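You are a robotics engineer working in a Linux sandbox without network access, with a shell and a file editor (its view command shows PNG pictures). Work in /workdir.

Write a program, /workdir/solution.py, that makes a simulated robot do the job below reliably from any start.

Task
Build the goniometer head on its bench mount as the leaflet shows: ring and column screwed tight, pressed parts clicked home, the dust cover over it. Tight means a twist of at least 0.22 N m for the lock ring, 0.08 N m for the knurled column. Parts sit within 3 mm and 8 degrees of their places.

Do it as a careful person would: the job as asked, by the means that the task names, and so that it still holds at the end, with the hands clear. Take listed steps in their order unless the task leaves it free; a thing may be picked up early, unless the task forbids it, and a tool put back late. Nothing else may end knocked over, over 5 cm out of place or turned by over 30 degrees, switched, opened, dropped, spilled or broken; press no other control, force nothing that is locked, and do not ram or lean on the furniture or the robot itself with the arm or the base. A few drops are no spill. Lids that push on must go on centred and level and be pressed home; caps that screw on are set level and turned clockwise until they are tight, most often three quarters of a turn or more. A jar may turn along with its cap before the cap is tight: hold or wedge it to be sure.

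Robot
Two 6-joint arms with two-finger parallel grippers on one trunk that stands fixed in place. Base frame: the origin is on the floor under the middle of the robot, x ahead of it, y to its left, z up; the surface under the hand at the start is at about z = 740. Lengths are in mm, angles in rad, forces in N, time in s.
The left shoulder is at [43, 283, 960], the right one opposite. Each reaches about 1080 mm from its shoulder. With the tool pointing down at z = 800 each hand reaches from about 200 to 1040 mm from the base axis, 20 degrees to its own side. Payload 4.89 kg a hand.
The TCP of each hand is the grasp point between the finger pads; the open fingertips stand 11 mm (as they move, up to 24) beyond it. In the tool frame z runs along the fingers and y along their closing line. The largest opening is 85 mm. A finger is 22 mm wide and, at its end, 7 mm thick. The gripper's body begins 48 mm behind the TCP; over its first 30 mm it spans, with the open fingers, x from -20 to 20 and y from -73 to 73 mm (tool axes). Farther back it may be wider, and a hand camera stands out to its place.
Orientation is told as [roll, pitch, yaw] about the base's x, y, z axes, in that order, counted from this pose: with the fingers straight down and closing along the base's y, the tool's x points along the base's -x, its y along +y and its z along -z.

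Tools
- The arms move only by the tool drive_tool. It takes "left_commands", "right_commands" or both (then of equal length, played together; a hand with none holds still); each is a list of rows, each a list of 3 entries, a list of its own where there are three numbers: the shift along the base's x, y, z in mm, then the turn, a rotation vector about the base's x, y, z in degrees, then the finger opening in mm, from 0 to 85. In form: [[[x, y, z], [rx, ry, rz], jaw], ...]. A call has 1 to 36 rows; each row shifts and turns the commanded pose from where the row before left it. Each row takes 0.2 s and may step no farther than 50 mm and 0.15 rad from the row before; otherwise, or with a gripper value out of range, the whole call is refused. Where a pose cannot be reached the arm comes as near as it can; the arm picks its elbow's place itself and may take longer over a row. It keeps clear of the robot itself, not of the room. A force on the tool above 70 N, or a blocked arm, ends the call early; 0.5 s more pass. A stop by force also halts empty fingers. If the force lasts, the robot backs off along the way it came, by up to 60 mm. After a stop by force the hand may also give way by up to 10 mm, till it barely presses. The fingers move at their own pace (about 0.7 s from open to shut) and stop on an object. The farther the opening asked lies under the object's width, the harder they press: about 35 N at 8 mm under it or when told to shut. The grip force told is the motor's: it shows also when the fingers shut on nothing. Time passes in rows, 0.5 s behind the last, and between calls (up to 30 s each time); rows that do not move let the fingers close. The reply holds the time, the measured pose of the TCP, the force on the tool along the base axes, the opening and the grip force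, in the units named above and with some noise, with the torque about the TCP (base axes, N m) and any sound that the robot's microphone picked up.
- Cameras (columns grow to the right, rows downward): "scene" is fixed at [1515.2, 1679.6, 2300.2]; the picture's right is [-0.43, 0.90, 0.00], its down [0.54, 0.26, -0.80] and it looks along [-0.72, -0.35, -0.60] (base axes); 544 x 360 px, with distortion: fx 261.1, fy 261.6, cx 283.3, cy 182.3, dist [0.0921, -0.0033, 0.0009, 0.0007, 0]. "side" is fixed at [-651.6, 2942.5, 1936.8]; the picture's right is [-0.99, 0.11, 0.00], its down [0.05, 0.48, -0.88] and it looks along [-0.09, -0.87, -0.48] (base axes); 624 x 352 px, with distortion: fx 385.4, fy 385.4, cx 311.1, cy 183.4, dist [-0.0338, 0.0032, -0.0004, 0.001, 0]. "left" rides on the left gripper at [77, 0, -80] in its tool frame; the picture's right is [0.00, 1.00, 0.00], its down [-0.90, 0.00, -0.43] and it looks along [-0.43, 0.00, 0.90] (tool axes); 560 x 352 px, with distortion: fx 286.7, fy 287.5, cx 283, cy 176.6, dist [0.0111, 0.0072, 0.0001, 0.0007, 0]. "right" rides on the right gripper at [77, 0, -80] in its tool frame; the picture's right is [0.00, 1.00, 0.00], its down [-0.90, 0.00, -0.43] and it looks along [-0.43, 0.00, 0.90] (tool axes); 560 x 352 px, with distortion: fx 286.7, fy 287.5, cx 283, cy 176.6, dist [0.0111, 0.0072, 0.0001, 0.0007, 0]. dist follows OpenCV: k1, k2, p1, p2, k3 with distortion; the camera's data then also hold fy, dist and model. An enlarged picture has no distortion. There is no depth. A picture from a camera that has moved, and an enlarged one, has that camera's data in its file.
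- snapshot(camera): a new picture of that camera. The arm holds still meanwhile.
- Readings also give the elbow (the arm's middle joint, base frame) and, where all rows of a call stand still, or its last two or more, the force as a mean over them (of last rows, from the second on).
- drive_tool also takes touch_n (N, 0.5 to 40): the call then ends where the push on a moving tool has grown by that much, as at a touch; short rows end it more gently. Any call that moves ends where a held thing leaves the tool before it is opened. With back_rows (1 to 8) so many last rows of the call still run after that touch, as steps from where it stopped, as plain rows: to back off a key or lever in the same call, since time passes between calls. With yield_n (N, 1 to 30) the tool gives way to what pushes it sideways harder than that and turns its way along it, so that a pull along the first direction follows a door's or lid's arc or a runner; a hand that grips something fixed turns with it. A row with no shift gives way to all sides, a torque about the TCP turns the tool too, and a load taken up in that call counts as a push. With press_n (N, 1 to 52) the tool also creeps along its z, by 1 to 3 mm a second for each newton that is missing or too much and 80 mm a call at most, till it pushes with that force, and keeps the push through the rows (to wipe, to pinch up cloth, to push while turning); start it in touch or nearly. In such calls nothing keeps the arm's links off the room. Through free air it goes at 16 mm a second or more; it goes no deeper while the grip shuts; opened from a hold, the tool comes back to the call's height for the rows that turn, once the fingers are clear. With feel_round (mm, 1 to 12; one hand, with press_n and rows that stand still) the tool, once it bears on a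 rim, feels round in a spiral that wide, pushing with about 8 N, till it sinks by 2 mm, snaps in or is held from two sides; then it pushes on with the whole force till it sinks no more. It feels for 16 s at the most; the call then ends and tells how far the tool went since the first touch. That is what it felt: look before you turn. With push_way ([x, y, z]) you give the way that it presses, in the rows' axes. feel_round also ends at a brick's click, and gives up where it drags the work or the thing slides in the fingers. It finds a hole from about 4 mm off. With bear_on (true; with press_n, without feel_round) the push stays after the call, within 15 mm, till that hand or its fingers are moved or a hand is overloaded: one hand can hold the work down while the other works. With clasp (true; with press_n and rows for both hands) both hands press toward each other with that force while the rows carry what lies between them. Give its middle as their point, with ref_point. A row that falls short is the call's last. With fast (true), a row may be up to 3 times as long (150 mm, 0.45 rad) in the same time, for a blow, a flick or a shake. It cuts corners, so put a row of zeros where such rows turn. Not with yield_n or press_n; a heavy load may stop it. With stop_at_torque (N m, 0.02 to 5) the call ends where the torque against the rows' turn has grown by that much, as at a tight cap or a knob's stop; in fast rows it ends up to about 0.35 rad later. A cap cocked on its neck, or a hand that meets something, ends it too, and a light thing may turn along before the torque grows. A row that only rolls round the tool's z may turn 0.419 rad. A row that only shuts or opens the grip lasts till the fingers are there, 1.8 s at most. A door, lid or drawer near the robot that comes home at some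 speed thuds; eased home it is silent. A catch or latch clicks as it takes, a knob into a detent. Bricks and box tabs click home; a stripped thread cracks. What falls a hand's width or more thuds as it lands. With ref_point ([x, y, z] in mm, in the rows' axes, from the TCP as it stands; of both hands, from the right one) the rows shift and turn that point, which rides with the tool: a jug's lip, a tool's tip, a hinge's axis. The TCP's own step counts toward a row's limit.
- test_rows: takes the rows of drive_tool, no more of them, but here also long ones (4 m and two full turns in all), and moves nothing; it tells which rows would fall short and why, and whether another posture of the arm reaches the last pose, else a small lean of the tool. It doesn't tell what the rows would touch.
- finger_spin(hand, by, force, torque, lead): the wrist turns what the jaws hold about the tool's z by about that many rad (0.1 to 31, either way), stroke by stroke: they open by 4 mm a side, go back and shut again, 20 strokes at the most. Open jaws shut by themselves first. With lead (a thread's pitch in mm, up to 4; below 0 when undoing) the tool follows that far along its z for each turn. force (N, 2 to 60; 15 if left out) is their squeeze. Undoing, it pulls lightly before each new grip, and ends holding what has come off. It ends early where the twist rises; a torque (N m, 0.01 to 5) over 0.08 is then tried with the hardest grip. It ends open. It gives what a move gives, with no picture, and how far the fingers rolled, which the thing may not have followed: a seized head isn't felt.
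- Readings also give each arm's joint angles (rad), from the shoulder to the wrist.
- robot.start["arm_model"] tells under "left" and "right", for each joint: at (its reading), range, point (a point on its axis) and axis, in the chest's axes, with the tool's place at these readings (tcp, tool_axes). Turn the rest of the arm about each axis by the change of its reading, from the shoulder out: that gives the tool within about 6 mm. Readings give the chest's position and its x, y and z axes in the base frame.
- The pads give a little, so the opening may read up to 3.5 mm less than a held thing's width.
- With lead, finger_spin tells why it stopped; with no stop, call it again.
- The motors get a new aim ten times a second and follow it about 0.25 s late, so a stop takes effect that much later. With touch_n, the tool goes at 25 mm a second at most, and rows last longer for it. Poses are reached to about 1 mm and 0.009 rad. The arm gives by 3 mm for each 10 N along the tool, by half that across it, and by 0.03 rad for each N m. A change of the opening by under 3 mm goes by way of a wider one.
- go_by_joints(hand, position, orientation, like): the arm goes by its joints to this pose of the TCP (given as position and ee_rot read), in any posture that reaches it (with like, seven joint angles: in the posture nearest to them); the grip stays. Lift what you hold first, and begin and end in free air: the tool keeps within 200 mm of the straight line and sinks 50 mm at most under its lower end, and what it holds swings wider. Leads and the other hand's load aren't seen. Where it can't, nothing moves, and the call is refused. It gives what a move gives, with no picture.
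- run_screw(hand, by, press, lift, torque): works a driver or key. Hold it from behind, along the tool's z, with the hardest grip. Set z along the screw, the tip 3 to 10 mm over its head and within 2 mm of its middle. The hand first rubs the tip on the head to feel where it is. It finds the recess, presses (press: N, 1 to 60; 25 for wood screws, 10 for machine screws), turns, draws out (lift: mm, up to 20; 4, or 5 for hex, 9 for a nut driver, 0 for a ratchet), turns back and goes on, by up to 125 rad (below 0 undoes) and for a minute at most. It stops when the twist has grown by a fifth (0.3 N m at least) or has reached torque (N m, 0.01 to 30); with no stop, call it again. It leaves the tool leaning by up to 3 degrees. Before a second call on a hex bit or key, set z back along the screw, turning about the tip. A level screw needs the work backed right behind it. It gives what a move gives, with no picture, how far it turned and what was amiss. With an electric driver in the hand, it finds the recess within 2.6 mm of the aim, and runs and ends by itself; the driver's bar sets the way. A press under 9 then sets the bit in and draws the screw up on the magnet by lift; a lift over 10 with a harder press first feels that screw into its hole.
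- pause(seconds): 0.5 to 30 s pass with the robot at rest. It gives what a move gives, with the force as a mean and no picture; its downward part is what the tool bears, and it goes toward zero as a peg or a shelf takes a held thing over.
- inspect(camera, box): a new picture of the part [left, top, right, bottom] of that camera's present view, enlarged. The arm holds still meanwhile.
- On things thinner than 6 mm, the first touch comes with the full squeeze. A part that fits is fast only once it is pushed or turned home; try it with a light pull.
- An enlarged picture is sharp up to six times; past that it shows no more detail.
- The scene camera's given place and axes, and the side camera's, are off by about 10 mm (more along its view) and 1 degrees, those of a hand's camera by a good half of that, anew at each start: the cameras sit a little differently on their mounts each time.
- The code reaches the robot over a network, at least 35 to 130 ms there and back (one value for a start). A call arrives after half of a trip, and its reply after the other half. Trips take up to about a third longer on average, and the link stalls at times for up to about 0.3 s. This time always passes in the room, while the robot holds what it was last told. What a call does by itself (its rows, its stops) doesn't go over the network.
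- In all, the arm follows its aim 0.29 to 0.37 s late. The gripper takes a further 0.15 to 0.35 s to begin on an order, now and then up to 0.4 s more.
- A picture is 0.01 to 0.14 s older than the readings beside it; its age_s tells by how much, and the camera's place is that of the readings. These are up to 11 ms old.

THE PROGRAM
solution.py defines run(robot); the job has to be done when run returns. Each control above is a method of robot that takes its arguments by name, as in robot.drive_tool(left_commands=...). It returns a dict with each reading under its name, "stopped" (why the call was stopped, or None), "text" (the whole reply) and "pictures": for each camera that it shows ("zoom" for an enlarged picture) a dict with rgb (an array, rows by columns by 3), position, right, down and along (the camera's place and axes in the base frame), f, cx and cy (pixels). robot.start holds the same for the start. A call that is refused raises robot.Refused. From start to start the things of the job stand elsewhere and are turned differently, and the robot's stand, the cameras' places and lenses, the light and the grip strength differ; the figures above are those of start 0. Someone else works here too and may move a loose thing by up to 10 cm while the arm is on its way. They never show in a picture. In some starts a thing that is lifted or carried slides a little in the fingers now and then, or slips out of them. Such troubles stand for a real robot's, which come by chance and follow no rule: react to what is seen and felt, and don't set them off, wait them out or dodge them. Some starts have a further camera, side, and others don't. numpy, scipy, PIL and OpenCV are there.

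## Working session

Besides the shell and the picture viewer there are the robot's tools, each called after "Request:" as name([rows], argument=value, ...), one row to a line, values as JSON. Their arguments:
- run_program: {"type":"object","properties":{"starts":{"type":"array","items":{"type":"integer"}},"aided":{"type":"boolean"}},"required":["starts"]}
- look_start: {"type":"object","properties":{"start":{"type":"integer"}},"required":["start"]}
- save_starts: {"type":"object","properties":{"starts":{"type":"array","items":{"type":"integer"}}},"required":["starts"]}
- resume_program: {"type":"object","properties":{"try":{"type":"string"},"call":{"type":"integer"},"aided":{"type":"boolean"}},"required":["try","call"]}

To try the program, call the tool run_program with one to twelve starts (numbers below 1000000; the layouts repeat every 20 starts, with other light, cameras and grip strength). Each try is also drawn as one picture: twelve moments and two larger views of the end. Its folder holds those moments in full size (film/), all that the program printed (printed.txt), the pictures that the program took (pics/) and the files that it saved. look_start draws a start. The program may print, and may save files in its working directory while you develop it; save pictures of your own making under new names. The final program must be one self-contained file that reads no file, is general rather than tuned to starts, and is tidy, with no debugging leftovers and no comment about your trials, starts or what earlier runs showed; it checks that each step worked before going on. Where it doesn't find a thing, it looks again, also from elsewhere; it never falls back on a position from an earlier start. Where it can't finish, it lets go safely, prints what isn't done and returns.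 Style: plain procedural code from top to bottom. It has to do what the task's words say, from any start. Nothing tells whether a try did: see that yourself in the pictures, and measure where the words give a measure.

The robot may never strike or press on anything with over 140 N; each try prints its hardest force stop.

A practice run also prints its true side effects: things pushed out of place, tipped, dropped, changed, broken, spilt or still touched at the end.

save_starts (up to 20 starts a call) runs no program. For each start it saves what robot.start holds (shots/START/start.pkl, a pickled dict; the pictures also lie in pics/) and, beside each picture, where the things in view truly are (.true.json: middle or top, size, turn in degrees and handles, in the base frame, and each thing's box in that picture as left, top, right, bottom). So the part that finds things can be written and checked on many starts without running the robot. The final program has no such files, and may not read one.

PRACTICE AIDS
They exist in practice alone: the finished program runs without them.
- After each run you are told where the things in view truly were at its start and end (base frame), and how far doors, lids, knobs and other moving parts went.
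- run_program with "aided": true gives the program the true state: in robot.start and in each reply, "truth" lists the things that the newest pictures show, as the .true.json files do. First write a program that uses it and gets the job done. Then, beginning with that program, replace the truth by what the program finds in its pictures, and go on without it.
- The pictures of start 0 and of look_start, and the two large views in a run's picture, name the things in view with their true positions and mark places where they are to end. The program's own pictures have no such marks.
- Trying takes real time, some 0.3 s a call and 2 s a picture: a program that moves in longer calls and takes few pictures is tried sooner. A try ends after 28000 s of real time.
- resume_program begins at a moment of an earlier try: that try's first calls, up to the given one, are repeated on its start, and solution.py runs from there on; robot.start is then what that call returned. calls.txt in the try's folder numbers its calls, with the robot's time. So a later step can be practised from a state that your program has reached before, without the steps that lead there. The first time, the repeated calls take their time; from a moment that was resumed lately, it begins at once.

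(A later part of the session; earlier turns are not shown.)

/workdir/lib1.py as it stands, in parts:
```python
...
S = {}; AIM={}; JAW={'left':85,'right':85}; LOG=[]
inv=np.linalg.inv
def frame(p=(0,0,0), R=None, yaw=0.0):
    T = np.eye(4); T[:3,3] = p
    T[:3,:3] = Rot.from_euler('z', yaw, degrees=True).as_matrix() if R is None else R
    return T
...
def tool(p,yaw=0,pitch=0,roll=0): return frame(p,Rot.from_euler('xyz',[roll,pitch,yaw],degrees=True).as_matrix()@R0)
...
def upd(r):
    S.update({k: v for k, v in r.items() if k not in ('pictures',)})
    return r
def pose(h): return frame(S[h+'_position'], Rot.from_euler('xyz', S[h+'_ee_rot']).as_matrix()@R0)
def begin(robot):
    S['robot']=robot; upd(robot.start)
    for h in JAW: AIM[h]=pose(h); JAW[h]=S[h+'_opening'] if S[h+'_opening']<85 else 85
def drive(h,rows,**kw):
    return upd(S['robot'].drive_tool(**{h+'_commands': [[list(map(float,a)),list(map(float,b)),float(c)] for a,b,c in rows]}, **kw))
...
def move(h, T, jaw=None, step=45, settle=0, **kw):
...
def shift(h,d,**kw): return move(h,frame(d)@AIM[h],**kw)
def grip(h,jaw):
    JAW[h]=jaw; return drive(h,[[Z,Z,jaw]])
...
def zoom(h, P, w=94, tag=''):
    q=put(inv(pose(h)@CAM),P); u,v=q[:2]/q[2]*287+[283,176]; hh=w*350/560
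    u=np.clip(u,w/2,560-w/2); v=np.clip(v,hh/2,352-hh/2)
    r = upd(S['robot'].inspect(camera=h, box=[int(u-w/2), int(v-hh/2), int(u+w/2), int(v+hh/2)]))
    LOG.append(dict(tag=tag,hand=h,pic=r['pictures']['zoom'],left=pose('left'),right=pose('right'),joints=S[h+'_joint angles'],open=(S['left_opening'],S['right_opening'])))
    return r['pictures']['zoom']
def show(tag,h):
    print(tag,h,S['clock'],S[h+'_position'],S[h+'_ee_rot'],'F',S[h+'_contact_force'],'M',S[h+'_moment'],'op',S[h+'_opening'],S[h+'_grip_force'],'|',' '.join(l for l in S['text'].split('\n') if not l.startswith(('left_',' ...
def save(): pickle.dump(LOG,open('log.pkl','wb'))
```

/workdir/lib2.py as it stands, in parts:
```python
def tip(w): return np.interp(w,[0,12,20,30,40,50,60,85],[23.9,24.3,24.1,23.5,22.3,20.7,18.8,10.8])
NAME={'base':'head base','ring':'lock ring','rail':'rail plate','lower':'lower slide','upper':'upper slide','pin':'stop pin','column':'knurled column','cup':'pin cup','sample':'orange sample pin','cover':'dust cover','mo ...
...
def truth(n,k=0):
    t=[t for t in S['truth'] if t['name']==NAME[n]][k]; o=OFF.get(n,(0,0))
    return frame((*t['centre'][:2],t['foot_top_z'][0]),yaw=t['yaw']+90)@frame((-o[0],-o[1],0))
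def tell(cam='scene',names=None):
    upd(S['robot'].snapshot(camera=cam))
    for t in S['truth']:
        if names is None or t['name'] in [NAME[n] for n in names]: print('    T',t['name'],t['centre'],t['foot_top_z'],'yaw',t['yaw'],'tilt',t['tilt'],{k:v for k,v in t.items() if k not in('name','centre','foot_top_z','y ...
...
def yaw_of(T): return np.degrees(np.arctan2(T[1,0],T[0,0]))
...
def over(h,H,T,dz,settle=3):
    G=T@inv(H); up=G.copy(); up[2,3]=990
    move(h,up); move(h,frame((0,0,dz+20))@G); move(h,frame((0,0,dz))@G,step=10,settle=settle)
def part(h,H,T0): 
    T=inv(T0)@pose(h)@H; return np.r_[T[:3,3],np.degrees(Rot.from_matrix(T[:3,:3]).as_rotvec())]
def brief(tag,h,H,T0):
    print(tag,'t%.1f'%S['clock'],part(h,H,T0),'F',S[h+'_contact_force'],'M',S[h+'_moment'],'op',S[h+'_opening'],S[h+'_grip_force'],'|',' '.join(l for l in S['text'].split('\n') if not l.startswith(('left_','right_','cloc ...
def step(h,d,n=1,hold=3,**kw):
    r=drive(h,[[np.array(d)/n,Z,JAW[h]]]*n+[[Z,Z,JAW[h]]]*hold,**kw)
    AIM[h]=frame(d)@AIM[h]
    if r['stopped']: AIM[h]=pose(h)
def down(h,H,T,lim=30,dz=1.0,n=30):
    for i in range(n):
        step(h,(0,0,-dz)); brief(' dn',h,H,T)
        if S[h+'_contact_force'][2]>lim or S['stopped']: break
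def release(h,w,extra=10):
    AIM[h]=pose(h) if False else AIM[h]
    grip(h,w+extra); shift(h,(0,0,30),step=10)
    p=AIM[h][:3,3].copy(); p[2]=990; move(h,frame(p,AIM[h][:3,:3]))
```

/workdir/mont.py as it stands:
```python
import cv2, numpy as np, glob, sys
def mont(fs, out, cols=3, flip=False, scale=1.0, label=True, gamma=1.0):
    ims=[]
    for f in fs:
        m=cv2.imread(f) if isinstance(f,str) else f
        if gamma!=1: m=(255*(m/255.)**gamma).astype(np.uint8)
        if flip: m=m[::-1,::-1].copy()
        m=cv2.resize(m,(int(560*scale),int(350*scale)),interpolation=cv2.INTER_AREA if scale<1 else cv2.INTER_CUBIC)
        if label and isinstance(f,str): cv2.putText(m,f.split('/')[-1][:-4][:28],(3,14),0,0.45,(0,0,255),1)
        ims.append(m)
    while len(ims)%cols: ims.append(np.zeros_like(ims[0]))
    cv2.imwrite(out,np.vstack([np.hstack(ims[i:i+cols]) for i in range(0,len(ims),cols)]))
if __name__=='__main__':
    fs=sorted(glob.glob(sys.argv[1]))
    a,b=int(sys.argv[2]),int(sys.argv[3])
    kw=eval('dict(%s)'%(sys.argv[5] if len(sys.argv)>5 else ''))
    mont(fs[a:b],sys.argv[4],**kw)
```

```bash
cd /workdir && head -52 runs/008_start19/printed.txt | cut -c1-220; python3 mont.py 'runs/008_start19/pics/*zoom.png' 0 4 v/a.png "cols=4,flip=True,scale=0.7"
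```

```text
base yaw -177.00000000000003 90
grip left 10.5 [720.8, 39.3, 781.9] [0.0, 0.003, -1.519] F [1.1, 0.2, -0.6] M [-0.01, -0.04, 0.01] op 25.7 24.1 | 
over t22.0 [ 0.17  0.98 11.    0.11  0.23 -0.1 ] F [-0.1, 0.1, -0.9] M [0.02, 0.0, 0.01] op 25.7 24.8 | 
 dn t23.6 [ 0.17  1.08  9.5   0.11  0.23 -0.1 ] F [0.3, -0.1, -1.0] M [0.02, 0.02, 0.01] op 25.7 24.6 | 
 dn t25.1 [-0.73  0.78  8.    0.11  0.23 -0.1 ] F [0.1, -0.1, 0.3] M [-0.01, 0.02, 0.01] op 25.7 24.5 | 
 dn t26.6 [-0.73  1.18  7.4   0.11  0.23 -0.1 ] F [0.1, 0.2, -1.0] M [0.02, -0.01, 0.01] op 25.7 24.3 | 
 dn t28.2 [-0.83  1.08  6.    0.11  0.23 -0.1 ] F [0.4, 0.9, -0.3] M [0.02, 0.01, -0.02] op 25.7 25.0 | 
 dn t29.7 [-0.27  1.02  5.    0.    0.11 -0.1 ] F [0.9, -1.0, 1.7] M [-0.04, -0.05, 0.01] op 25.7 24.4 | 
 dn t31.2 [-0.07  0.72  4.6   0.    0.11 -0.1 ] F [2.2, -1.5, 2.7] M [-0.07, -0.07, 0.0] op 25.7 24.7 | 
 dn t32.9 [-0.27  0.48  4.5  -0.23  0.11 -0.1 ] F [0.5, -3.1, 4.2] M [-0.15, 0.0, 0.01] op 25.7 24.9 | 
 dn t34.4 [-0.07  0.32  0.8   0.    0.11 -0.1 ] F [1.2, -1.9, -1.6] M [-0.07, -0.05, 0.01] op 25.7 24.4 | 
 dn t36.0 [-0.1   0.28  0.8  -0.23  0.   -0.1 ] F [2.3, -3.6, -1.1] M [-0.07, -0.1, 0.01] op 25.7 23.8 | 
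 dn t37.5 [-0.3   0.22  0.2   0.    0.    0.01] F [2.6, -1.5, 0.0] M [-0.05, -0.04, -0.03] op 25.7 24.5 | 
 dn t39.0 [-0.3   0.22  0.2   0.    0.    0.01] F [2.8, -0.6, 0.5] M [-0.06, -0.04, -0.02] op 25.7 24.3 | 
 dn t40.6 [-0.3   0.22  0.2   0.    0.    0.01] F [3.1, -0.1, 3.8] M [-0.03, -0.03, 0.0] op 25.7 24.5 | 
 dn t42.1 [-0.3   0.22  0.2   0.    0.   -0.1 ] F [-0.6, -2.0, 6.2] M [-0.06, 0.01, 0.03] op 25.7 24.6 | 
 dn t43.6 [-0.37  0.22  0.2   0.    0.11 -0.1 ] F [-1.9, 1.3, 9.3] M [-0.01, 0.02, -0.01] op 25.7 24.7 | 
 dn t45.2 [-0.3   0.22  0.2   0.    0.   -0.1 ] F [-1.3, -1.4, 10.8] M [0.01, 0.0, 0.03] op 25.7 24.9 | 
 dn t46.7 [-0.2   0.22  0.2   0.    0.   -0.1 ] F [-2.1, -1.3, 12.4] M [0.04, 0.03, -0.03] op 25.7 24.3 | 
 dn t48.2 [-0.2   0.15  0.2  -0.11  0.   -0.1 ] F [-2.0, -0.8, 12.5] M [0.03, 0.07, -0.03] op 25.7 24.4 | 
 dn t49.8 [-0.2   0.25  0.2  -0.11  0.   -0.1 ] F [-2.8, -0.2, 14.9] M [0.01, 0.05, 0.01] op 25.7 24.9 | 
 dn t51.3 [-0.1   0.25  0.2  -0.11  0.   -0.1 ] F [-3.4, 0.0, 15.4] M [0.04, 0.1, 0.02] op 25.7 24.1 | 
 dn t52.9 [-0.23  0.35 -0.6  -0.11 -0.11 -0.1 ] F [-2.1, 1.1, 17.8] M [-0.01, 0.1, -0.01] op 25.7 23.9 | 
 dn t54.4 [-0.1   0.45 -1.9  -0.11  0.   -0.1 ] F [-3.7, 0.3, 18.3] M [0.0, 0.1, -0.01] op 25.7 24.5 | 
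 dn t55.9 [ 0.    0.32 -2.6   0.    0.   -0.1 ] F [-3.6, 3.0, 19.5] M [0.06, 0.09, 0.01] op 25.7 24.5 | 
 dn t57.5 [ 0.1   0.15 -3.8  -0.11  0.   -0.1 ] F [-4.2, 0.2, 18.5] M [0.01, 0.08, 0.02] op 25.7 24.5 | 
 dn t59.0 [ 0.1   0.15 -4.1  -0.11  0.   -0.1 ] F [-4.6, 0.5, 19.2] M [0.02, 0.05, 0.0] op 25.7 24.2 | 
 dn t60.5 [ 0.2   0.12 -4.1   0.    0.   -0.1 ] F [-6.3, 3.6, 22.3] M [0.05, 0.11, 0.01] op 25.7 24.3 | 
 dn t62.1 [ 0.2   0.12 -4.1   0.    0.   -0.1 ] F [-6.0, 0.9, 24.0] M [0.08, 0.16, 0.01] op 25.7 24.4 | 
 dn t63.6 [ 0.3   0.12 -4.1   0.    0.   -0.1 ] F [-6.6, 4.5, 26.0] M [0.06, 0.15, -0.03] op 25.7 24.5 | 
 dn t65.2 [ 0.37  0.02 -4.1  -0.   -0.11 -0.1 ] F [-4.1, 1.6, 28.5] M [0.1, 0.16, 0.02] op 25.7 24.4 | 
 dn t66.7 [ 0.37  0.02 -4.1  -0.   -0.11 -0.1 ] F [-4.2, 1.1, 29.7] M [0.09, 0.2, -0.01] op 25.7 24.4 | 
 dn t68.2 [ 0.47 -0.05 -4.1  -0.11 -0.11 -0.1 ] F [-5.4, 2.5, 32.7] M [0.12, 0.19, 0.0] op 25.7 24.9 | 
 up t69.8 [ 0.47 -0.05 -4.1  -0.11 -0.11 -0.1 ] F [-3.9, 2.1, 27.8] M [0.07, 0.13, 0.0] op 25.7 24.6 | 
 up t71.4 [ 0.57 -0.05 -4.1  -0.11 -0.11 -0.1 ] F [-4.6, 2.1, 26.0] M [0.07, 0.14, 0.0] op 25.7 24.9 | 
 up t72.9 [ 0.57 -0.05 -4.1  -0.11 -0.11 -0.1 ] F [-2.2, 0.1, 21.6] M [0.07, 0.09, -0.03] op 25.7 24.5 | 
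 up t74.4 [ 0.57 -0.05 -4.1  -0.11 -0.11 -0.1 ] F [-1.9, 1.0, 19.7] M [0.04, 0.06, 0.02] op 25.7 24.5 | 
 up t76.0 [ 0.57 -0.05 -4.1  -0.11 -0.11 -0.1 ] F [-1.1, -0.1, 15.8] M [0.02, 0.07, -0.01] op 25.7 24.3 | 
 up t77.5 [ 0.57 -0.05 -4.1  -0.11 -0.11 -0.1 ] F [-1.1, -0.4, 13.2] M [0.02, 0.05, -0.03] op 25.7 24.6 | 
 up t79.0 [ 0.57 -0.05 -4.1  -0.11 -0.11 -0.1 ] F [0.8, -1.1, 9.0] M [0.01, 0.03, 0.01] op 25.7 24.3 | 
 up t80.6 [ 0.57 -0.05 -4.1  -0.11 -0.11 -0.1 ] F [0.8, -1.9, 7.0] M [0.0, -0.04, 0.02] op 25.7 23.8 | 
 up t82.1 [ 0.47  0.05 -4.1  -0.11 -0.11 -0.1 ] F [2.0, -2.6, 3.1] M [0.01, -0.06, 0.0] op 25.7 24.4 | 
 up t83.6 [ 0.47  0.12 -4.1   0.   -0.11  0.01] F [2.6, 0.0, 1.8] M [-0.02, -0.11, 0.02] op 25.7 24.0 | 
 up t85.2 [ 0.3   0.02 -4.    0.    0.    0.01] F [3.4, -1.5, -2.0] M [-0.07, -0.08, 0.03] op 25.7 24.1 | 
 up t86.7 [ 0.1   0.02 -3.3   0.    0.    0.01] F [3.5, -2.2, -2.1] M [-0.05, -0.13, 0.01] op 25.7 24.4 | 
 dn t88.2 [-0.    0.02 -3.3   0.    0.    0.01] F [3.3, -0.9, -0.4] M [-0.05, -0.1, 0.03] op 25.7 24.4 | 
 dn t89.8 [ 0.2  -0.08 -4.2   0.    0.    0.01] F [3.2, 0.2, 0.8] M [-0.01, -0.08, 0.01] op 25.7 24.6 | 
 dn t91.3 [ 0.2  -0.08 -4.2   0.    0.    0.01] F [1.9, 0.9, 7.0] M [-0.04, -0.06, 0.01] op 25.7 24.9 | 
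 dn t92.8 [ 0.2  -0.08 -4.2   0.    0.    0.01] F [1.9, -3.5, 7.8] M [-0.01, -0.03, 0.01] op 25.7 24.4 | 
 dn t94.4 [ 0.2  -0.08 -4.2   0.    0.    0.01] F [-2.4, -1.0, 10.2] M [0.01, -0.03, -0.01] op 25.7 24.5 | 
    T head base [620.0, -30.0, 795.0] [780.0, 810.0] yaw -90.0 tilt 0 {}
grip left 107.8 [715.7, 266.3, 774.2] [-0.004, 0.003, 0.004] F [-0.8, -1.3, -0.2] M [-0.04, 0.0, 0.01] op 50.1 24.8 | 
```

View /workdir/v/a.png

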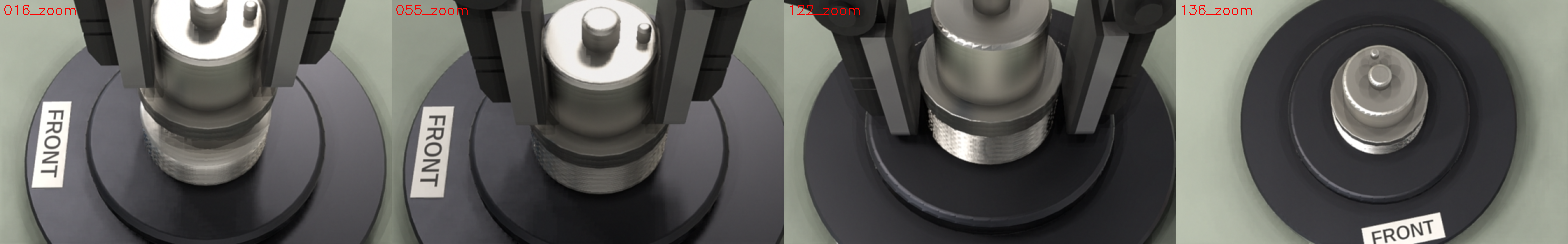

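```bash
cd /workdir && sed -n 52,58p runs/008_start19/printed.txt | cut -c1-420; sed -n 55,75p runs/008_start19/calls.txt | cut -c1-250
```

```text
grip left 107.8 [715.7, 266.3, 774.2] [-0.004, 0.003, 0.004] F [-0.8, -1.3, -0.2] M [-0.04, 0.0, 0.01] op 50.1 24.8 | 
  short left stopped in row 5 (left hand): the held thing left the tool; the commanded pose is now the measured one [713.4 264.5 986.7] [715. 265. 990.]
over t116.1 [-0.53 -1.6  43.89  0.   -0.23  0.23] F [0.1, 0.0, -0.5] M [-0.02, 0.02, 0.03] op 40.9 0.0 | 
on t118.4 [ 0.67 -0.6  15.49  0.   -0.23  0.23] F [-0.1, -0.3, 0.8] M [0.03, 0.0, 0.02] op 40.9 0.0 | 
 dn t120.0 [ 0.57 -0.4  14.19  0.   -0.23  0.23] F [-0.1, 0.3, 0.7] M [0.01, 0.0, 0.0] op 40.9 0.0 | 
 dn t121.5 [ 0.67 -0.4  13.29  0.   -0.23  0.23] F [0.3, 0.5, 0.5] M [-0.01, -0.02, 0.02] op 40.9 0.1 | 
 dn t123.0 [ 0.57 -0.5  12.29  0.   -0.23  0.23] F [-0.6, -1.0, 0.0] M [0.02, 0.05, 0.04] op 40.9 0.1 | 
55 85.2 s drive_tool
56 86.7 s drive_tool
57 88.2 s drive_tool
58 89.8 s drive_tool
59 91.3 s drive_tool
60 92.8 s drive_tool
61 94.4 s drive_tool
62 96.5 s drive_tool
63 97.9 s drive_tool
64 99.4 s drive_tool
65 99.4 s snapshot
66 102.6 s drive_tool
67 104.3 s drive_tool
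68 106.3 s drive_tool
69 107.8 s drive_tool
70 108.9 s drive_tool
71 110.9 s drive_tool
72 113.0 s drive_tool
73 114.4 s drive_tool
74 116.1 s drive_tool
75 118.4 s drive_tool
```

```bash
cd /workdir && cat >> lib2.py <<'EOF'
def fetch(h,n,w,at,yaw,k=0,round_=False,extra=14,squeeze=12):
    for i in range(3):
        tell(names=[]); 
        if not any(t['name']==NAME[n] for t in S['truth']): tell(h,names=[])
        T=truth(n,k)
        if round_: T=frame(T[:3,3])
        y=yaw
        if not round_ and abs((yaw_of(T)+y+180)%360-180)>90: y=yaw+180
        G=T@tool((at[0],at[1],at[2]+tip(w)),y)
        up=G.copy(); up[2,3]=990
        move(h,up,jaw=w+extra); move(h,frame((0,0,30))@G); move(h,G,step=10,settle=3)
        P=pose(h)
        grip(h,max(0,w-squeeze)); show('grip '+n,h)
        H=inv(P)@T; nominal=inv(G)@T; H[1,3]=nominal[1,3]; H[:3,:3]=nominal[:3,:3]
        shift(h,(0,0,20),step=10); move(h,up,step=30,settle=2)
        if S[h+'_grip_force']>3: return H
        print('LOST',n)
def turn(h,deg,n=1,hold=3,dz=0,**kw):
    r=drive(h,[[[0,0,dz/n],[0,0,deg/n],JAW[h]]]*n+[[Z,Z,JAW[h]]]*hold,**kw)
    AIM[h][:3,:3]=frame(yaw=deg)[:3,:3]@AIM[h][:3,:3]; AIM[h][2,3]+=dz
    if r['stopped']: AIM[h]=pose(h)
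EOF
cat > e1.py <<'EOF'
def run(robot):
    begin(robot); tell(names=[])
    Mt=truth('mount'); h='left'
    T=Mt@frame((0,0,20))
    H=fetch(h,'ring',50,(0,0,5),0,round_=True)
    over(h,H,T,44); brief('over',h,H,T); move(h,frame((0,0,15))@T@inv(H),step=4,touch_n=4); brief('on',h,H,T)
    down(h,H,T,5); zoom(h,T[:3,3],240)
    tell(names=['ring'])
    for k in range(6):
        upd(robot.finger_spin(hand=h,by=6.3,force=15,torque=0.08,lead=1.0)); brief('spin',h,H,T); tell(names=['ring','base'])
        if 'twist' in S['text'].split('strokes')[-1]: break
    AIM[h]=pose(h); JAW[h]=S[h+'_opening']
    grip(h,30); brief('grip',h,H,T)
    for i in range(25):
        turn(h,-2,hold=4); brief('turn',h,H,T)
        if i%5==4: tell(names=['ring','mount'])
    for i in range(3):
        turn(h,1,hold=4); brief('turn',h,H,T)
    release(h,50,12); zoom(h,T[:3,3],140); tell(names=['ring','mount'])
    save()
EOF
cat lib1.py lib2.py e1.py > solution.py
```

```text
(no output)
```

Request:
resume_program(try="008_start19", call=65, aided=true)

```text
start 19: the program ran to its end; ended at 344 s after 78 calls; force stops 0; side effects: none; picture: runs/009_start19/film.png
truly, at the start (base frame, mm): head base middle [721.0, 39.0, 763.0], turned 93.0 degrees; lower slide middle [512.0, 219.0, 757.0], turned 134.0 degrees; upper slide middle [591.0, -132.0, 758.0], turned 153.0 degrees; orange sample pin middle [570.0, -280.0, 771.0], turned -90.0 degrees; dust cover middle [728.0, -172.0, 828.0], turned 118.0 degrees; lock ring middle [715.0, 265.0, 756.0], turned -11.0 degrees; rail plate middle [625.0, 187.0, 755.0], turned 146.0 degrees; stop pin middle [494.0, -105.0, 755.0], turned -75.0 degrees; stop pin middle [542.0, -96.0, 763.0], turned -38.0 degrees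; knurled column middle [690.0, -292.0, 763.0], turned 30.0 degrees; pin cup middle [768.0, -53.0, 755.0], turned 123.0 degrees; bench mount middle [620.0, -30.0, 767.0], turned -90.0 degrees; goniometer head board middle [640.0, -30.0, 752.0], turned -90.0 degrees; goniometer head leaflet middle [904.0, -48.0, 873.0], turned -92.0 degrees
truly, at the end (base frame, mm): head base middle [620.0, -30.0, 795.0], turned -92.0 degrees; lower slide middle [512.0, 219.0, 757.0], turned 134.0 degrees; upper slide middle [591.0, -132.0, 758.0], turned 153.0 degrees; orange sample pin middle [570.0, -280.0, 771.0], turned -90.0 degrees; dust cover middle [728.0, -172.0, 828.0], turned 118.0 degrees; lock ring middle [620.0, -30.0, 782.0], turned -38.0 degrees; rail plate middle [625.0, 187.0, 755.0], turned 146.0 degrees; stop pin middle [494.0, -105.0, 755.0], turned -75.0 degrees; stop pin middle [542.0, -96.0, 763.0], turned -38.0 degrees; knurled column middle [690.0, -292.0, 763.0], turned 30.0 degrees; pin cup middle [768.0, -53.0, 755.0], turned 123.0 degrees; bench mount middle [620.0, -30.0, 767.0], turned -92.0 degrees; goniometer head board middle [640.0, -30.0, 752.0], turned -90.0 degrees; goniometer head leaflet middle [904.0, -48.0, 873.0], turned -92.0 degrees
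 [  0.6   -0.26   8.91   0.1   -0.32 -28.19] F [-0.1, 0.4, 0.0] M [0.28, -0.17, 0.33] op 49.3 30.0 | 
turn t311.8 [  0.62  -0.32   8.91   0.06  -0.44 -30.08] F [0.3, 0.1, 1.0] M [-0.19, 0.13, 0.55] op 49.3 29.4 | 
turn t313.6 [  0.58  -0.32   8.8    0.08  -0.14 -32.03] F [-0.1, 1.0, 0.5] M [0.16, -0.13, 0.46] op 50.1 30.1 | 
turn t316.2 [  0.55  -0.37   9.     0.08  -0.15 -34.84] F [-0.6, 0.6, -0.1] M [-0.2, 0.15, 0.29] op 50.1 29.8 | 
    T lock ring [620.0, -30.0, 782.0] [774.0, 791.0] yaw -36.0 tilt 0 {}
    T bench mount [620.0, -30.0, 767.0] [748.0, 786.0] yaw -91.0 tilt 0 {}
turn t318.0 [  0.53  -0.42   9.11  -0.2   -0.24 -36.33] F [-0.7, 0.5, -0.3] M [-0.03, 0.11, 0.4] op 50.1 29.5 | 
turn t319.7 [  0.5   -0.46   9.21  -0.21  -0.24 -38.5 ] F [-0.2, -0.2, 0.1] M [-0.19, 0.12, 0.28] op 50.1 29.9 | 
turn t321.5 [  0.6   -0.56   9.41  -0.1   -0.27 -40.91] F [0.5, -0.2, -0.1] M [-0.2, 0.11, 0.13] op 50.1 29.8 | 
turn t323.2 [  0.57  -0.59   9.31  -0.11  -0.27 -42.63] F [0.5, 0.9, -0.6] M [-0.07, 0.07, 0.22] op 49.8 29.5 | 
turn t324.9 [  0.24  -0.32   9.41  -0.11  -0.27 -44.52] F [2.8, 0.7, 0.0] M [-0.03, 0.01, 0.27] op 49.8 29.8 | 
    T lock ring [620.0, -30.0, 782.0] [774.0, 791.0] yaw -37.0 tilt 0 {}
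    T bench mount [620.0, -30.0, 767.0] [748.0, 786.0] yaw -91.0 tilt 0 {}
turn t326.8 [  0.21  -0.35   9.51  -0.12  -0.27 -46.29] F [-0.5, 0.7, -0.4] M [0.0, 0.04, 0.47] op 49.8 29.9 | 
turn t329.4 [  0.31  -0.45   9.41  -0.01  -0.32 -48.41] F [0.1, 0.7, 2.8] M [-0.15, 0.2, 0.38] op 49.8 29.4 | 
turn t331.1 [  0.28  -0.48   9.31  -0.02  -0.32 -50.08] F [0.4, 0.2, 2.3] M [-0.06, 0.08, 0.56] op 50.0 28.9 | 
turn t332.9 [  0.24  -0.52   9.21  -0.03  -0.32 -52.6 ] F [0.3, 0.3, 2.0] M [-0.11, 0.14, 0.35] op 50.0 29.8 | 
turn t334.6 [  0.1   -0.45   9.11  -0.03  -0.32 -54.6 ] F [-0.3, 0.4, -0.2] M [0.19, -0.2, 0.27] op 50.0 29.7 | 
    T lock ring [620.0, -30.0, 782.0] [774.0, 791.0] yaw -39.0 tilt 0 {}
    T bench mount [620.0, -30.0, 767.0] [748.0, 786.0] yaw -92.0 tilt 0 {}
turn t336.4 [  0.07  -0.47   9.11  -0.14  -0.26 -54.49] F [-0.2, -0.7, 0.5] M [0.22, -0.29, -0.18] op 50.0 29.8 | 
turn t338.1 [  0.19  -0.46   9.11  -0.13  -0.27 -53.46] F [-0.4, -1.1, 0.7] M [0.04, -0.07, -0.37] op 50.0 29.6 | 
turn t339.9 [  0.1   -0.45   9.01  -0.13  -0.27 -52.54] F [1.5, 0.8, 0.3] M [-0.13, 0.19, -0.17] op 50.0 29.5 | 
    T lock ring [620.0, -30.0, 782.0] [774.0, 791.0] yaw -38.0 tilt 0 {}
    T bench mount [620.0, -30.0, 767.0] [748.0, 786.0] yaw -92.0 tilt 0 {}
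```

```bash
cd /workdir && head -62 runs/009_start19/printed.txt | cut -c1-230; python3 mont.py 'runs/009_start19/pics/*zoom.png' -2 99 v/a.png "cols=2,flip=True,scale=0.9"
```

```text
  short left None [715.  268.7 988.1] [715. 265. 990.]
grip ring left 107.4 [715.2, 265.0, 773.5] [0.002, -0.003, 0.003] F [0.2, -0.8, 0.1] M [-0.01, 0.03, 0.03] op 50.1 29.4 | 
  short left stopped in row 8 (left hand): the held thing left the tool; the commanded pose is now the measured one [714.5 263.9 943.4] [715. 265. 990.]
LOST ring
grip ring left 117.3 [714.8, 264.8, 771.7] [0.0, 0.0, 0.002] F [-1.6, 0.5, -0.1] M [-0.05, -0.02, -0.01] op 49.6 29.9 | 
over t126.2 [-1.15 -0.75 41.4   0.11  0.11  0.11] F [0.6, -0.3, -1.3] M [0.0, 0.0, -0.01] op 49.6 29.6 | 
on t128.6 [-0.6   0.1  13.3   0.    0.    0.11] F [-0.2, 0.2, -1.9] M [-0.02, 0.0, 0.02] op 49.6 29.6 | 
 dn t130.1 [-0.55 -0.05 12.3   0.11  0.11  0.11] F [-0.1, 0.0, -1.6] M [-0.01, 0.0, 0.0] op 49.6 29.8 | 
 dn t131.7 [-0.48  0.1  11.4   0.   -0.06  0.11] F [3.5, -0.2, -1.1] M [-0.01, -0.04, -0.03] op 49.6 29.8 | 
 dn t133.2 [-0.38  0.   10.2   0.   -0.06  0.11] F [3.6, 0.3, -0.5] M [-0.01, -0.02, -0.01] op 49.6 29.6 | 
 dn t134.7 [-0.38  0.05 10.2   0.11 -0.06  0.11] F [2.0, 2.0, 1.8] M [-0.04, -0.06, -0.01] op 49.6 29.9 | 
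 dn t136.3 [-0.38  0.   10.2   0.   -0.06  0.11] F [-0.8, 1.8, 3.5] M [-0.04, -0.05, 0.01] op 49.6 29.3 | 
 dn t137.8 [-0.38  0.   10.2   0.   -0.06  0.23] F [-1.2, 1.0, 6.0] M [0.02, -0.03, 0.05] op 49.6 30.0 | 
    T lock ring [620.0, -30.0, 786.0] [778.0, 795.0] yaw -9.0 tilt 0 {}
spin t158.4 [  -1.95    0.19    9.5    -0.18    0.36 -179.79] F [-0.3, 0.2, 0.3] M [0.0, 0.01, -0.01] op 73.9 0.0 | fingers rolled: 6.283 strokes: 3
    T head base [620.0, -30.0, 795.0] [780.0, 810.0] yaw -90.0 tilt 0 {}
    T lock ring [620.0, -30.0, 785.0] [777.0, 794.0] yaw -9.0 tilt 0 {}
spin t189.1 [  -0.9    -0.01    9.5    -0.     -0.   -179.74] F [0.4, 0.1, 0.4] M [0.04, 0.02, 0.04] op 73.9 0.0 | fingers rolled: 6.283 strokes: 3
    T head base [620.0, -30.0, 795.0] [780.0, 810.0] yaw -90.0 tilt 0 {}
    T lock ring [620.0, -30.0, 784.0] [776.0, 793.0] yaw -9.0 tilt 0 {}
spin t219.9 [  -1.03   -0.      8.79    0.63   -0.36 -179.62] F [0.5, 0.3, 0.7] M [0.01, 0.03, -0.04] op 73.9 0.0 | fingers rolled: 6.283 strokes: 3
    T head base [620.0, -30.0, 795.0] [780.0, 810.0] yaw -90.0 tilt 0 {}
    T lock ring [620.0, -30.0, 783.0] [775.0, 792.0] yaw -8.0 tilt 0 {}
spin t250.9 [  -1.65    0.1     8.4     0.18    0.   -179.79] F [-0.8, 0.2, 0.5] M [0.04, 0.0, 0.01] op 73.9 0.1 | fingers rolled: 6.283 strokes: 3
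    T head base [620.0, -30.0, 795.0] [780.0, 810.0] yaw -90.0 tilt 0 {}
    T lock ring [620.0, -30.0, 782.0] [774.0, 791.0] yaw -9.0 tilt 0 {}
spin t273.8 [ 0.66  0.07  8.91 -0.13 -0.4  -3.61] F [0.0, -0.2, 0.3] M [-0.02, -0.03, 0.0] op 73.9 0.1 | fingers rolled: 0.0 strokes: 2 stopped: the twist at the wrist rose to the torque asked for
    T head base [620.0, -30.0, 795.0] [780.0, 810.0] yaw -90.0 tilt 0 {}
    T lock ring [620.0, -30.0, 782.0] [774.0, 791.0] yaw -14.0 tilt 0 {}
spin t287.4 [ 0.76  0.04  9.11 -0.13 -0.4  -4.93] F [0.4, 0.0, -1.2] M [0.0, 0.02, -0.01] op 73.9 0.0 | fingers rolled: 0.0 strokes: 2 stopped: the twist at the wrist rose to the torque asked for
    T head base [620.0, -30.0, 795.0] [780.0, 810.0] yaw -90.0 tilt 0 {}
    T lock ring [620.0, -30.0, 782.0] [774.0, 791.0] yaw -14.0 tilt 0 {}
grip t289.0 [ 0.76  0.04  9.21 -0.13 -0.4  -4.93] F [-1.6, 0.4, 0.6] M [-0.04, -0.03, 0.02] op 49.3 30.1 | 
turn t290.8 [ 0.75 -0.01  9.21 -0.14 -0.39 -6.82] F [0.9, -1.3, 0.8] M [0.0, -0.1, 0.02] op 49.3 30.3 | 
turn t292.5 [ 0.75 -0.01  9.21 -0.03 -0.4  -9.  ] F [-0.4, 1.4, 0.8] M [0.19, -0.05, 0.12] op 49.3 30.0 | 
turn t294.2 [  0.74  -0.06   9.21  -0.04  -0.4  -10.83] F [0.8, 0.5, 0.0] M [0.32, -0.08, 0.06] op 49.3 29.7 | 
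turn t296.0 [  0.74  -0.05   9.21   0.07  -0.41 -12.72] F [-1.7, 1.1, 0.5] M [0.05, 0.04, 0.29] op 49.3 30.1 | 
turn t297.7 [  0.75  -0.05   9.21   0.18  -0.43 -14.67] F [-0.2, 1.0, 0.5] M [-0.06, 0.07, 0.3] op 49.3 29.9 | 
    T lock ring [620.0, -30.0, 782.0] [774.0, 791.0] yaw -23.0 tilt 0 {}
    T bench mount [620.0, -30.0, 767.0] [748.0, 786.0] yaw -90.0 tilt 0 {}
turn t299.5 [  0.64  -0.     9.21   0.17  -0.43 -16.61] F [-0.1, -1.9, 0.4] M [0.33, -0.12, 0.11] op 49.3 29.3 | 
turn t301.2 [  0.62  -0.08   9.11   0.1   -0.43 -18.91] F [0.3, 0.6, 0.5] M [-0.22, 0.09, 0.34] op 49.3 29.9 | 
turn t303.1 [  0.65  -0.13   9.11   0.08  -0.54 -20.51] F [-0.3, 1.0, 1.1] M [-0.19, 0.1, 0.32] op 49.3 29.5 | 
turn t304.8 [  0.64  -0.16   9.01   0.12  -0.55 -22.69] F [-0.6, 1.1, 0.4] M [-0.08, 0.08, 0.41] op 49.3 29.7 | 
turn t306.6 [  0.62  -0.2    9.01   0.05  -0.31 -24.52] F [-0.2, 2.3, 0.2] M [0.11, -0.04, 0.44] op 49.3 29.7 | 
    T lock ring [620.0, -30.0, 782.0] [774.0, 791.0] yaw -31.0 tilt 0 {}
    T bench mount [620.0, -30.0, 767.0] [748.0, 786.0] yaw -90.0 tilt 0 {}
turn t308.4 [  0.6   -0.25   9.01   0.05  -0.31 -26.58] F [0.3, -0.1, 1.1] M [-0.15, 0.09, 0.46] op 49.3 29.9 | 
turn t310.1 [  0.6   -0.26   8.91   0.1   -0.32 -28.19] F [-0.1, 0.4, 0.0] M [0.28, -0.17, 0.33] op 49.3 30.0 | 
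turn t311.8 [  0.62  -0.32   8.91   0.06  -0.44 -30.08] F [0.3, 0.1, 1.0] M [-0.19, 0.13, 0.55] op 49.3 29.4 | 
turn t313.6 [  0.58  -0.32   8.8    0.08  -0.14 -32.03] F [-0.1, 1.0, 0.5] M [0.16, -0.13, 0.46] op 50.1 30.1 | 
turn t316.2 [  0.55  -0.37   9.     0.08  -0.15 -34.84] F [-0.6, 0.6, -0.1] M [-0.2, 0.15, 0.29] op 50.1 29.8 | 
    T lock ring [620.0, -30.0, 782.0] [774.0, 791.0] yaw -36.0 tilt 0 {}
    T bench mount [620.0, -30.0, 767.0] [748.0, 786.0] yaw -91.0 tilt 0 {}
turn t318.0 [  0.53  -0.42   9.11  -0.2   -0.24 -36.33] F [-0.7, 0.5, -0.3] M [-0.03, 0.11, 0.4] op 50.1 29.5 | 
turn t319.7 [  0.5   -0.46   9.21  -0.21  -0.24 -38.5 ] F [-0.2, -0.2, 0.1] M [-0.19, 0.12, 0.28] op 50.1 29.9 | 
turn t321.5 [  0.6   -0.56   9.41  -0.1   -0.27 -40.91] F [0.5, -0.2, -0.1] M [-0.2, 0.11, 0.13] op 50.1 29.8 | 
turn t323.2 [  0.57  -0.59   9.31  -0.11  -0.27 -42.63] F [0.5, 0.9, -0.6] M [-0.07, 0.07, 0.22] op 49.8 29.5 | 
turn t324.9 [  0.24  -0.32   9.41  -0.11  -0.27 -44.52] F [2.8, 0.7, 0.0] M [-0.03, 0.01, 0.27] op 49.8 29.8 | 
    T lock ring [620.0, -30.0, 782.0] [774.0, 791.0] yaw -37.0 tilt 0 {}
    T bench mount [620.0, -30.0, 767.0] [748.0, 786.0] yaw -91.0 tilt 0 {}
turn t326.8 [  0.21  -0.35   9.51  -0.12  -0.27 -46.29] F [-0.5, 0.7, -0.4] M [0.0, 0.04, 0.47] op 49.8 29.9 | 
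```

View /workdir/v/a.png

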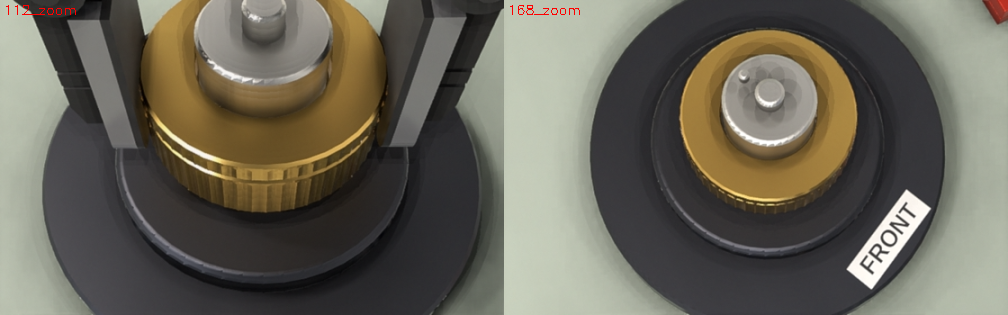

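```bash
cd /workdir && tail -3 runs/009_start19/calls.txt; cat >> lib2.py <<'EOF'
def press(h,H,T,n,rows=8,**kw):
    drive(h,[[Z,Z,JAW[h]]]*rows,press_n=n,**kw); brief(' press%g'%n,h,H,T); AIM[h]=pose(h)
def pull(h,H,T,n=4):
    for i in range(n):
        step(h,(0,0,1.5)); brief(' up',h,H,T)
    for i in range(n+4):
        step(h,(0,0,-1.5)); brief(' dn',h,H,T)
        if S[h+'_contact_force'][2]>4: break
EOF
cat > e1.py <<'EOF'
def run(robot):
    begin(robot); tell(names=[])
    Mt=truth('mount'); h='left'
    T=Mt@frame((0,0,56))
    H=fetch(h,'rail',30,(0,0,1.5),90,squeeze=30)
    over(h,H,T,8); brief('over',h,H,T); zoom(h,T[:3,3],240)
    down(h,H,T,25); zoom(h,T[:3,3],240)
    tell(names=['rail'])
    for i in range(12):
        step(h,(0,0,1.5)); brief(' up',h,H,T)
        if S[h+'_contact_force'][2]<-5 or part(h,H,T)[2]>2: break
    down(h,H,T,5,1.5)
    release(h,30); tell(names=['rail','mount'])
    T=Mt@frame((0,0,63))
    H=fetch(h,'lower',50,(-5,0,2.5),90,squeeze=30)
    over(h,H,T@frame((0,33,0)),3); brief('over',h,H,T)
    down(h,H,T,2.5,0.7); zoom(h,T[:3,3],240)
    step(h,(0,0,0.7))
    for i in range(24):
        step(h,-T[:3,1]*2); brief(' in',h,H,T)
        if np.dot(S[h+'_contact_force'],T[:3,1])>16: break
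    zoom(h,T[:3,3],240); tell(names=['lower','mount'])
    step(h,T[:3,1]*2); brief(' back',h,H,T)
    release(h,50); tell(names=['lower','mount'])
    T=Mt@frame((0,21.5,57))
    H=fetch(h,'pin',12,(0,0,15),0,k=0,round_=True,squeeze=12)
    save()
EOF
cat lib1.py lib2.py e1.py > solution.py
```

```text
141 344.1 s drive_tool
142 344.1 s inspect
143 344.2 s snapshot
```

Request:
resume_program(try="009_start19", call=143, aided=true)

```text
start 19: the program ran to its end; ended at 376 s after 113 calls; force stops 0; side effects: gh stop0 is still touched; picture: runs/010_start19/film.png
truly, at the start (base frame, mm): head base middle [721.0, 39.0, 763.0], turned 93.0 degrees; lower slide middle [512.0, 219.0, 757.0], turned 134.0 degrees; upper slide middle [591.0, -132.0, 758.0], turned 153.0 degrees; orange sample pin middle [570.0, -280.0, 771.0], turned -90.0 degrees; dust cover middle [728.0, -172.0, 828.0], turned 118.0 degrees; lock ring middle [715.0, 265.0, 756.0], turned -11.0 degrees; rail plate middle [625.0, 187.0, 755.0], turned 146.0 degrees; stop pin middle [494.0, -105.0, 755.0], turned -75.0 degrees; stop pin middle [542.0, -96.0, 763.0], turned -38.0 degrees; knurled column middle [690.0, -292.0, 763.0], turned 30.0 degrees; pin cup middle [768.0, -53.0, 755.0], turned 123.0 degrees; bench mount middle [620.0, -30.0, 767.0], turned -90.0 degrees; goniometer head board middle [640.0, -30.0, 752.0], turned -90.0 degrees; goniometer head leaflet middle [904.0, -48.0, 873.0], turned -92.0 degrees
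truly, at the end (base frame, mm): head base middle [619.0, -35.0, 799.0], turned -90.0 degrees; lower slide middle [614.0, -42.0, 823.0], turned -90.0 degrees; upper slide middle [591.0, -132.0, 758.0], turned 153.0 degrees; orange sample pin middle [570.0, -280.0, 771.0], turned -90.0 degrees; dust cover middle [728.0, -172.0, 828.0], turned 118.0 degrees; lock ring middle [715.0, 266.0, 756.0], turned -2.0 degrees; rail plate middle [619.0, -36.0, 815.0], turned -90.0 degrees; stop pin middle [495.0, -105.0, 965.0], turned -75.0 degrees; stop pin middle [542.0, -96.0, 763.0], turned -38.0 degrees; knurled column middle [690.0, -292.0, 763.0], turned 30.0 degrees; pin cup middle [768.0, -53.0, 755.0], turned 123.0 degrees; bench mount middle [620.0, -30.0, 767.0], turned -90.0 degrees; goniometer head board middle [640.0, -30.0, 752.0], turned -90.0 degrees; goniometer head leaflet middle [904.0, -48.0, 873.0], turned -92.0 degrees
 0.01] F [2.2, 1.9, 3.2] M [0.01, -0.09, 0.04] op 50.1 29.4 | 
 in t332.0 [ 0.45 20.39  0.5   0.   -0.11  0.01] F [2.7, 2.8, 1.0] M [0.05, -0.03, 0.06] op 50.1 29.7 | 
 in t333.5 [ 0.25 17.89  0.6   0.   -0.11  0.01] F [2.1, 2.0, 0.9] M [0.05, -0.08, 0.07] op 50.1 29.2 | 
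 in t335.0 [ 0.25 15.19  0.8   0.   -0.11  0.01] F [1.9, 1.5, 1.3] M [0.08, -0.06, 0.06] op 50.1 29.8 | 
 in t336.8 [ 0.59 13.93  0.42  0.11 -0.23  0.01] F [2.4, 2.6, 2.8] M [0.05, -0.1, 0.04] op 50.1 29.7 | 
 in t338.3 [ 0.39 12.59  0.31  0.   -0.23  0.01] F [3.2, 2.8, 2.2] M [0.04, -0.1, 0.09] op 50.1 30.1 | 
 in t339.9 [ 0.19 10.23  0.22  0.11 -0.23  0.01] F [3.3, 1.4, 1.0] M [0.08, -0.11, -0.02] op 50.1 30.0 | 
 in t341.4 [ 0.05  7.83  0.81  0.11 -0.11  0.01] F [2.7, 1.9, 0.9] M [0.09, -0.1, -0.02] op 50.1 29.8 | 
 in t343.1 [ 0.1   5.18  0.59  0.    0.   -0.1 ] F [1.0, 0.6, -1.2] M [0.02, -0.04, -0.03] op 50.1 29.6 | 
 in t344.6 [ 0.05  3.68  0.6  -0.   -0.11 -0.1 ] F [2.7, 1.9, 0.3] M [0.05, -0.08, 0.02] op 50.1 29.7 | 
 in t346.2 [-0.15  2.58  0.7  -0.   -0.11 -0.1 ] F [3.4, 0.9, 0.2] M [0.06, -0.08, 0.03] op 50.1 29.3 | 
 in t347.7 [-0.03  0.62  0.61  0.11 -0.17 -0.1 ] F [2.5, 2.8, 1.4] M [0.14, -0.09, 0.0] op 50.1 30.0 | 
 in t349.2 [ 0.09 -0.02  0.63  0.52 -0.23 -0.1 ] F [2.9, 5.8, 0.4] M [0.27, -0.13, 0.02] op 50.1 29.7 | 
 in t350.8 [ 0.49 -0.54  1.03  0.69 -0.23  0.01] F [1.7, 7.6, 1.2] M [0.33, -0.15, 0.06] op 50.1 30.0 | 
 in t352.3 [ 0.65 -2.55  1.53  0.92 -0.11  0.01] F [0.1, 11.3, 4.6] M [0.43, -0.08, 0.04] op 50.1 29.5 | 
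 in t353.8 [ 0.65 -4.65  1.73  0.92 -0.11  0.01] F [0.2, 11.7, 5.2] M [0.4, -0.02, 0.06] op 50.1 29.6 | 
 in t355.4 [ 0.29 -7.84  1.93  0.69 -0.23  0.01] F [0.4, 10.1, 6.3] M [0.37, -0.03, 0.04] op 50.1 29.8 | 
 in t356.9 [ -0.11 -10.71   1.83   0.52  -0.23   0.01] F [0.3, 5.2, 5.4] M [0.32, -0.07, 0.04] op 50.1 29.9 | 
 in t358.4 [ -0.41 -12.52   1.53   0.52  -0.23  -0.1 ] F [1.3, 3.9, 5.6] M [0.31, -0.09, 0.02] op 50.1 30.0 | 
    T lower slide [615.0, -43.0, 824.0] [810.0, 837.0] yaw -90.0 tilt 14 {}
    T bench mount [620.0, -30.0, 767.0] [748.0, 786.0] yaw -90.0 tilt 0 {}
 back t360.1 [ -0.25 -12.33   1.61   0.23  -0.11  -0.1 ] F [1.1, 2.1, 3.7] M [0.2, -0.02, 0.01] op 50.1 29.6 | 
    T lower slide [614.0, -42.0, 823.0] [810.0, 837.0] yaw -90.0 tilt 15 {}
    T bench mount [620.0, -30.0, 767.0] [748.0, 786.0] yaw -90.0 tilt 0 {}
grip pin left 372.8 [493.1, -104.5, 778.5] [0.0, 0.0, 0.003] F [-0.1, 0.1, -0.5] M [-0.01, -0.02, 0.0] op 12.2 29.9 |
```

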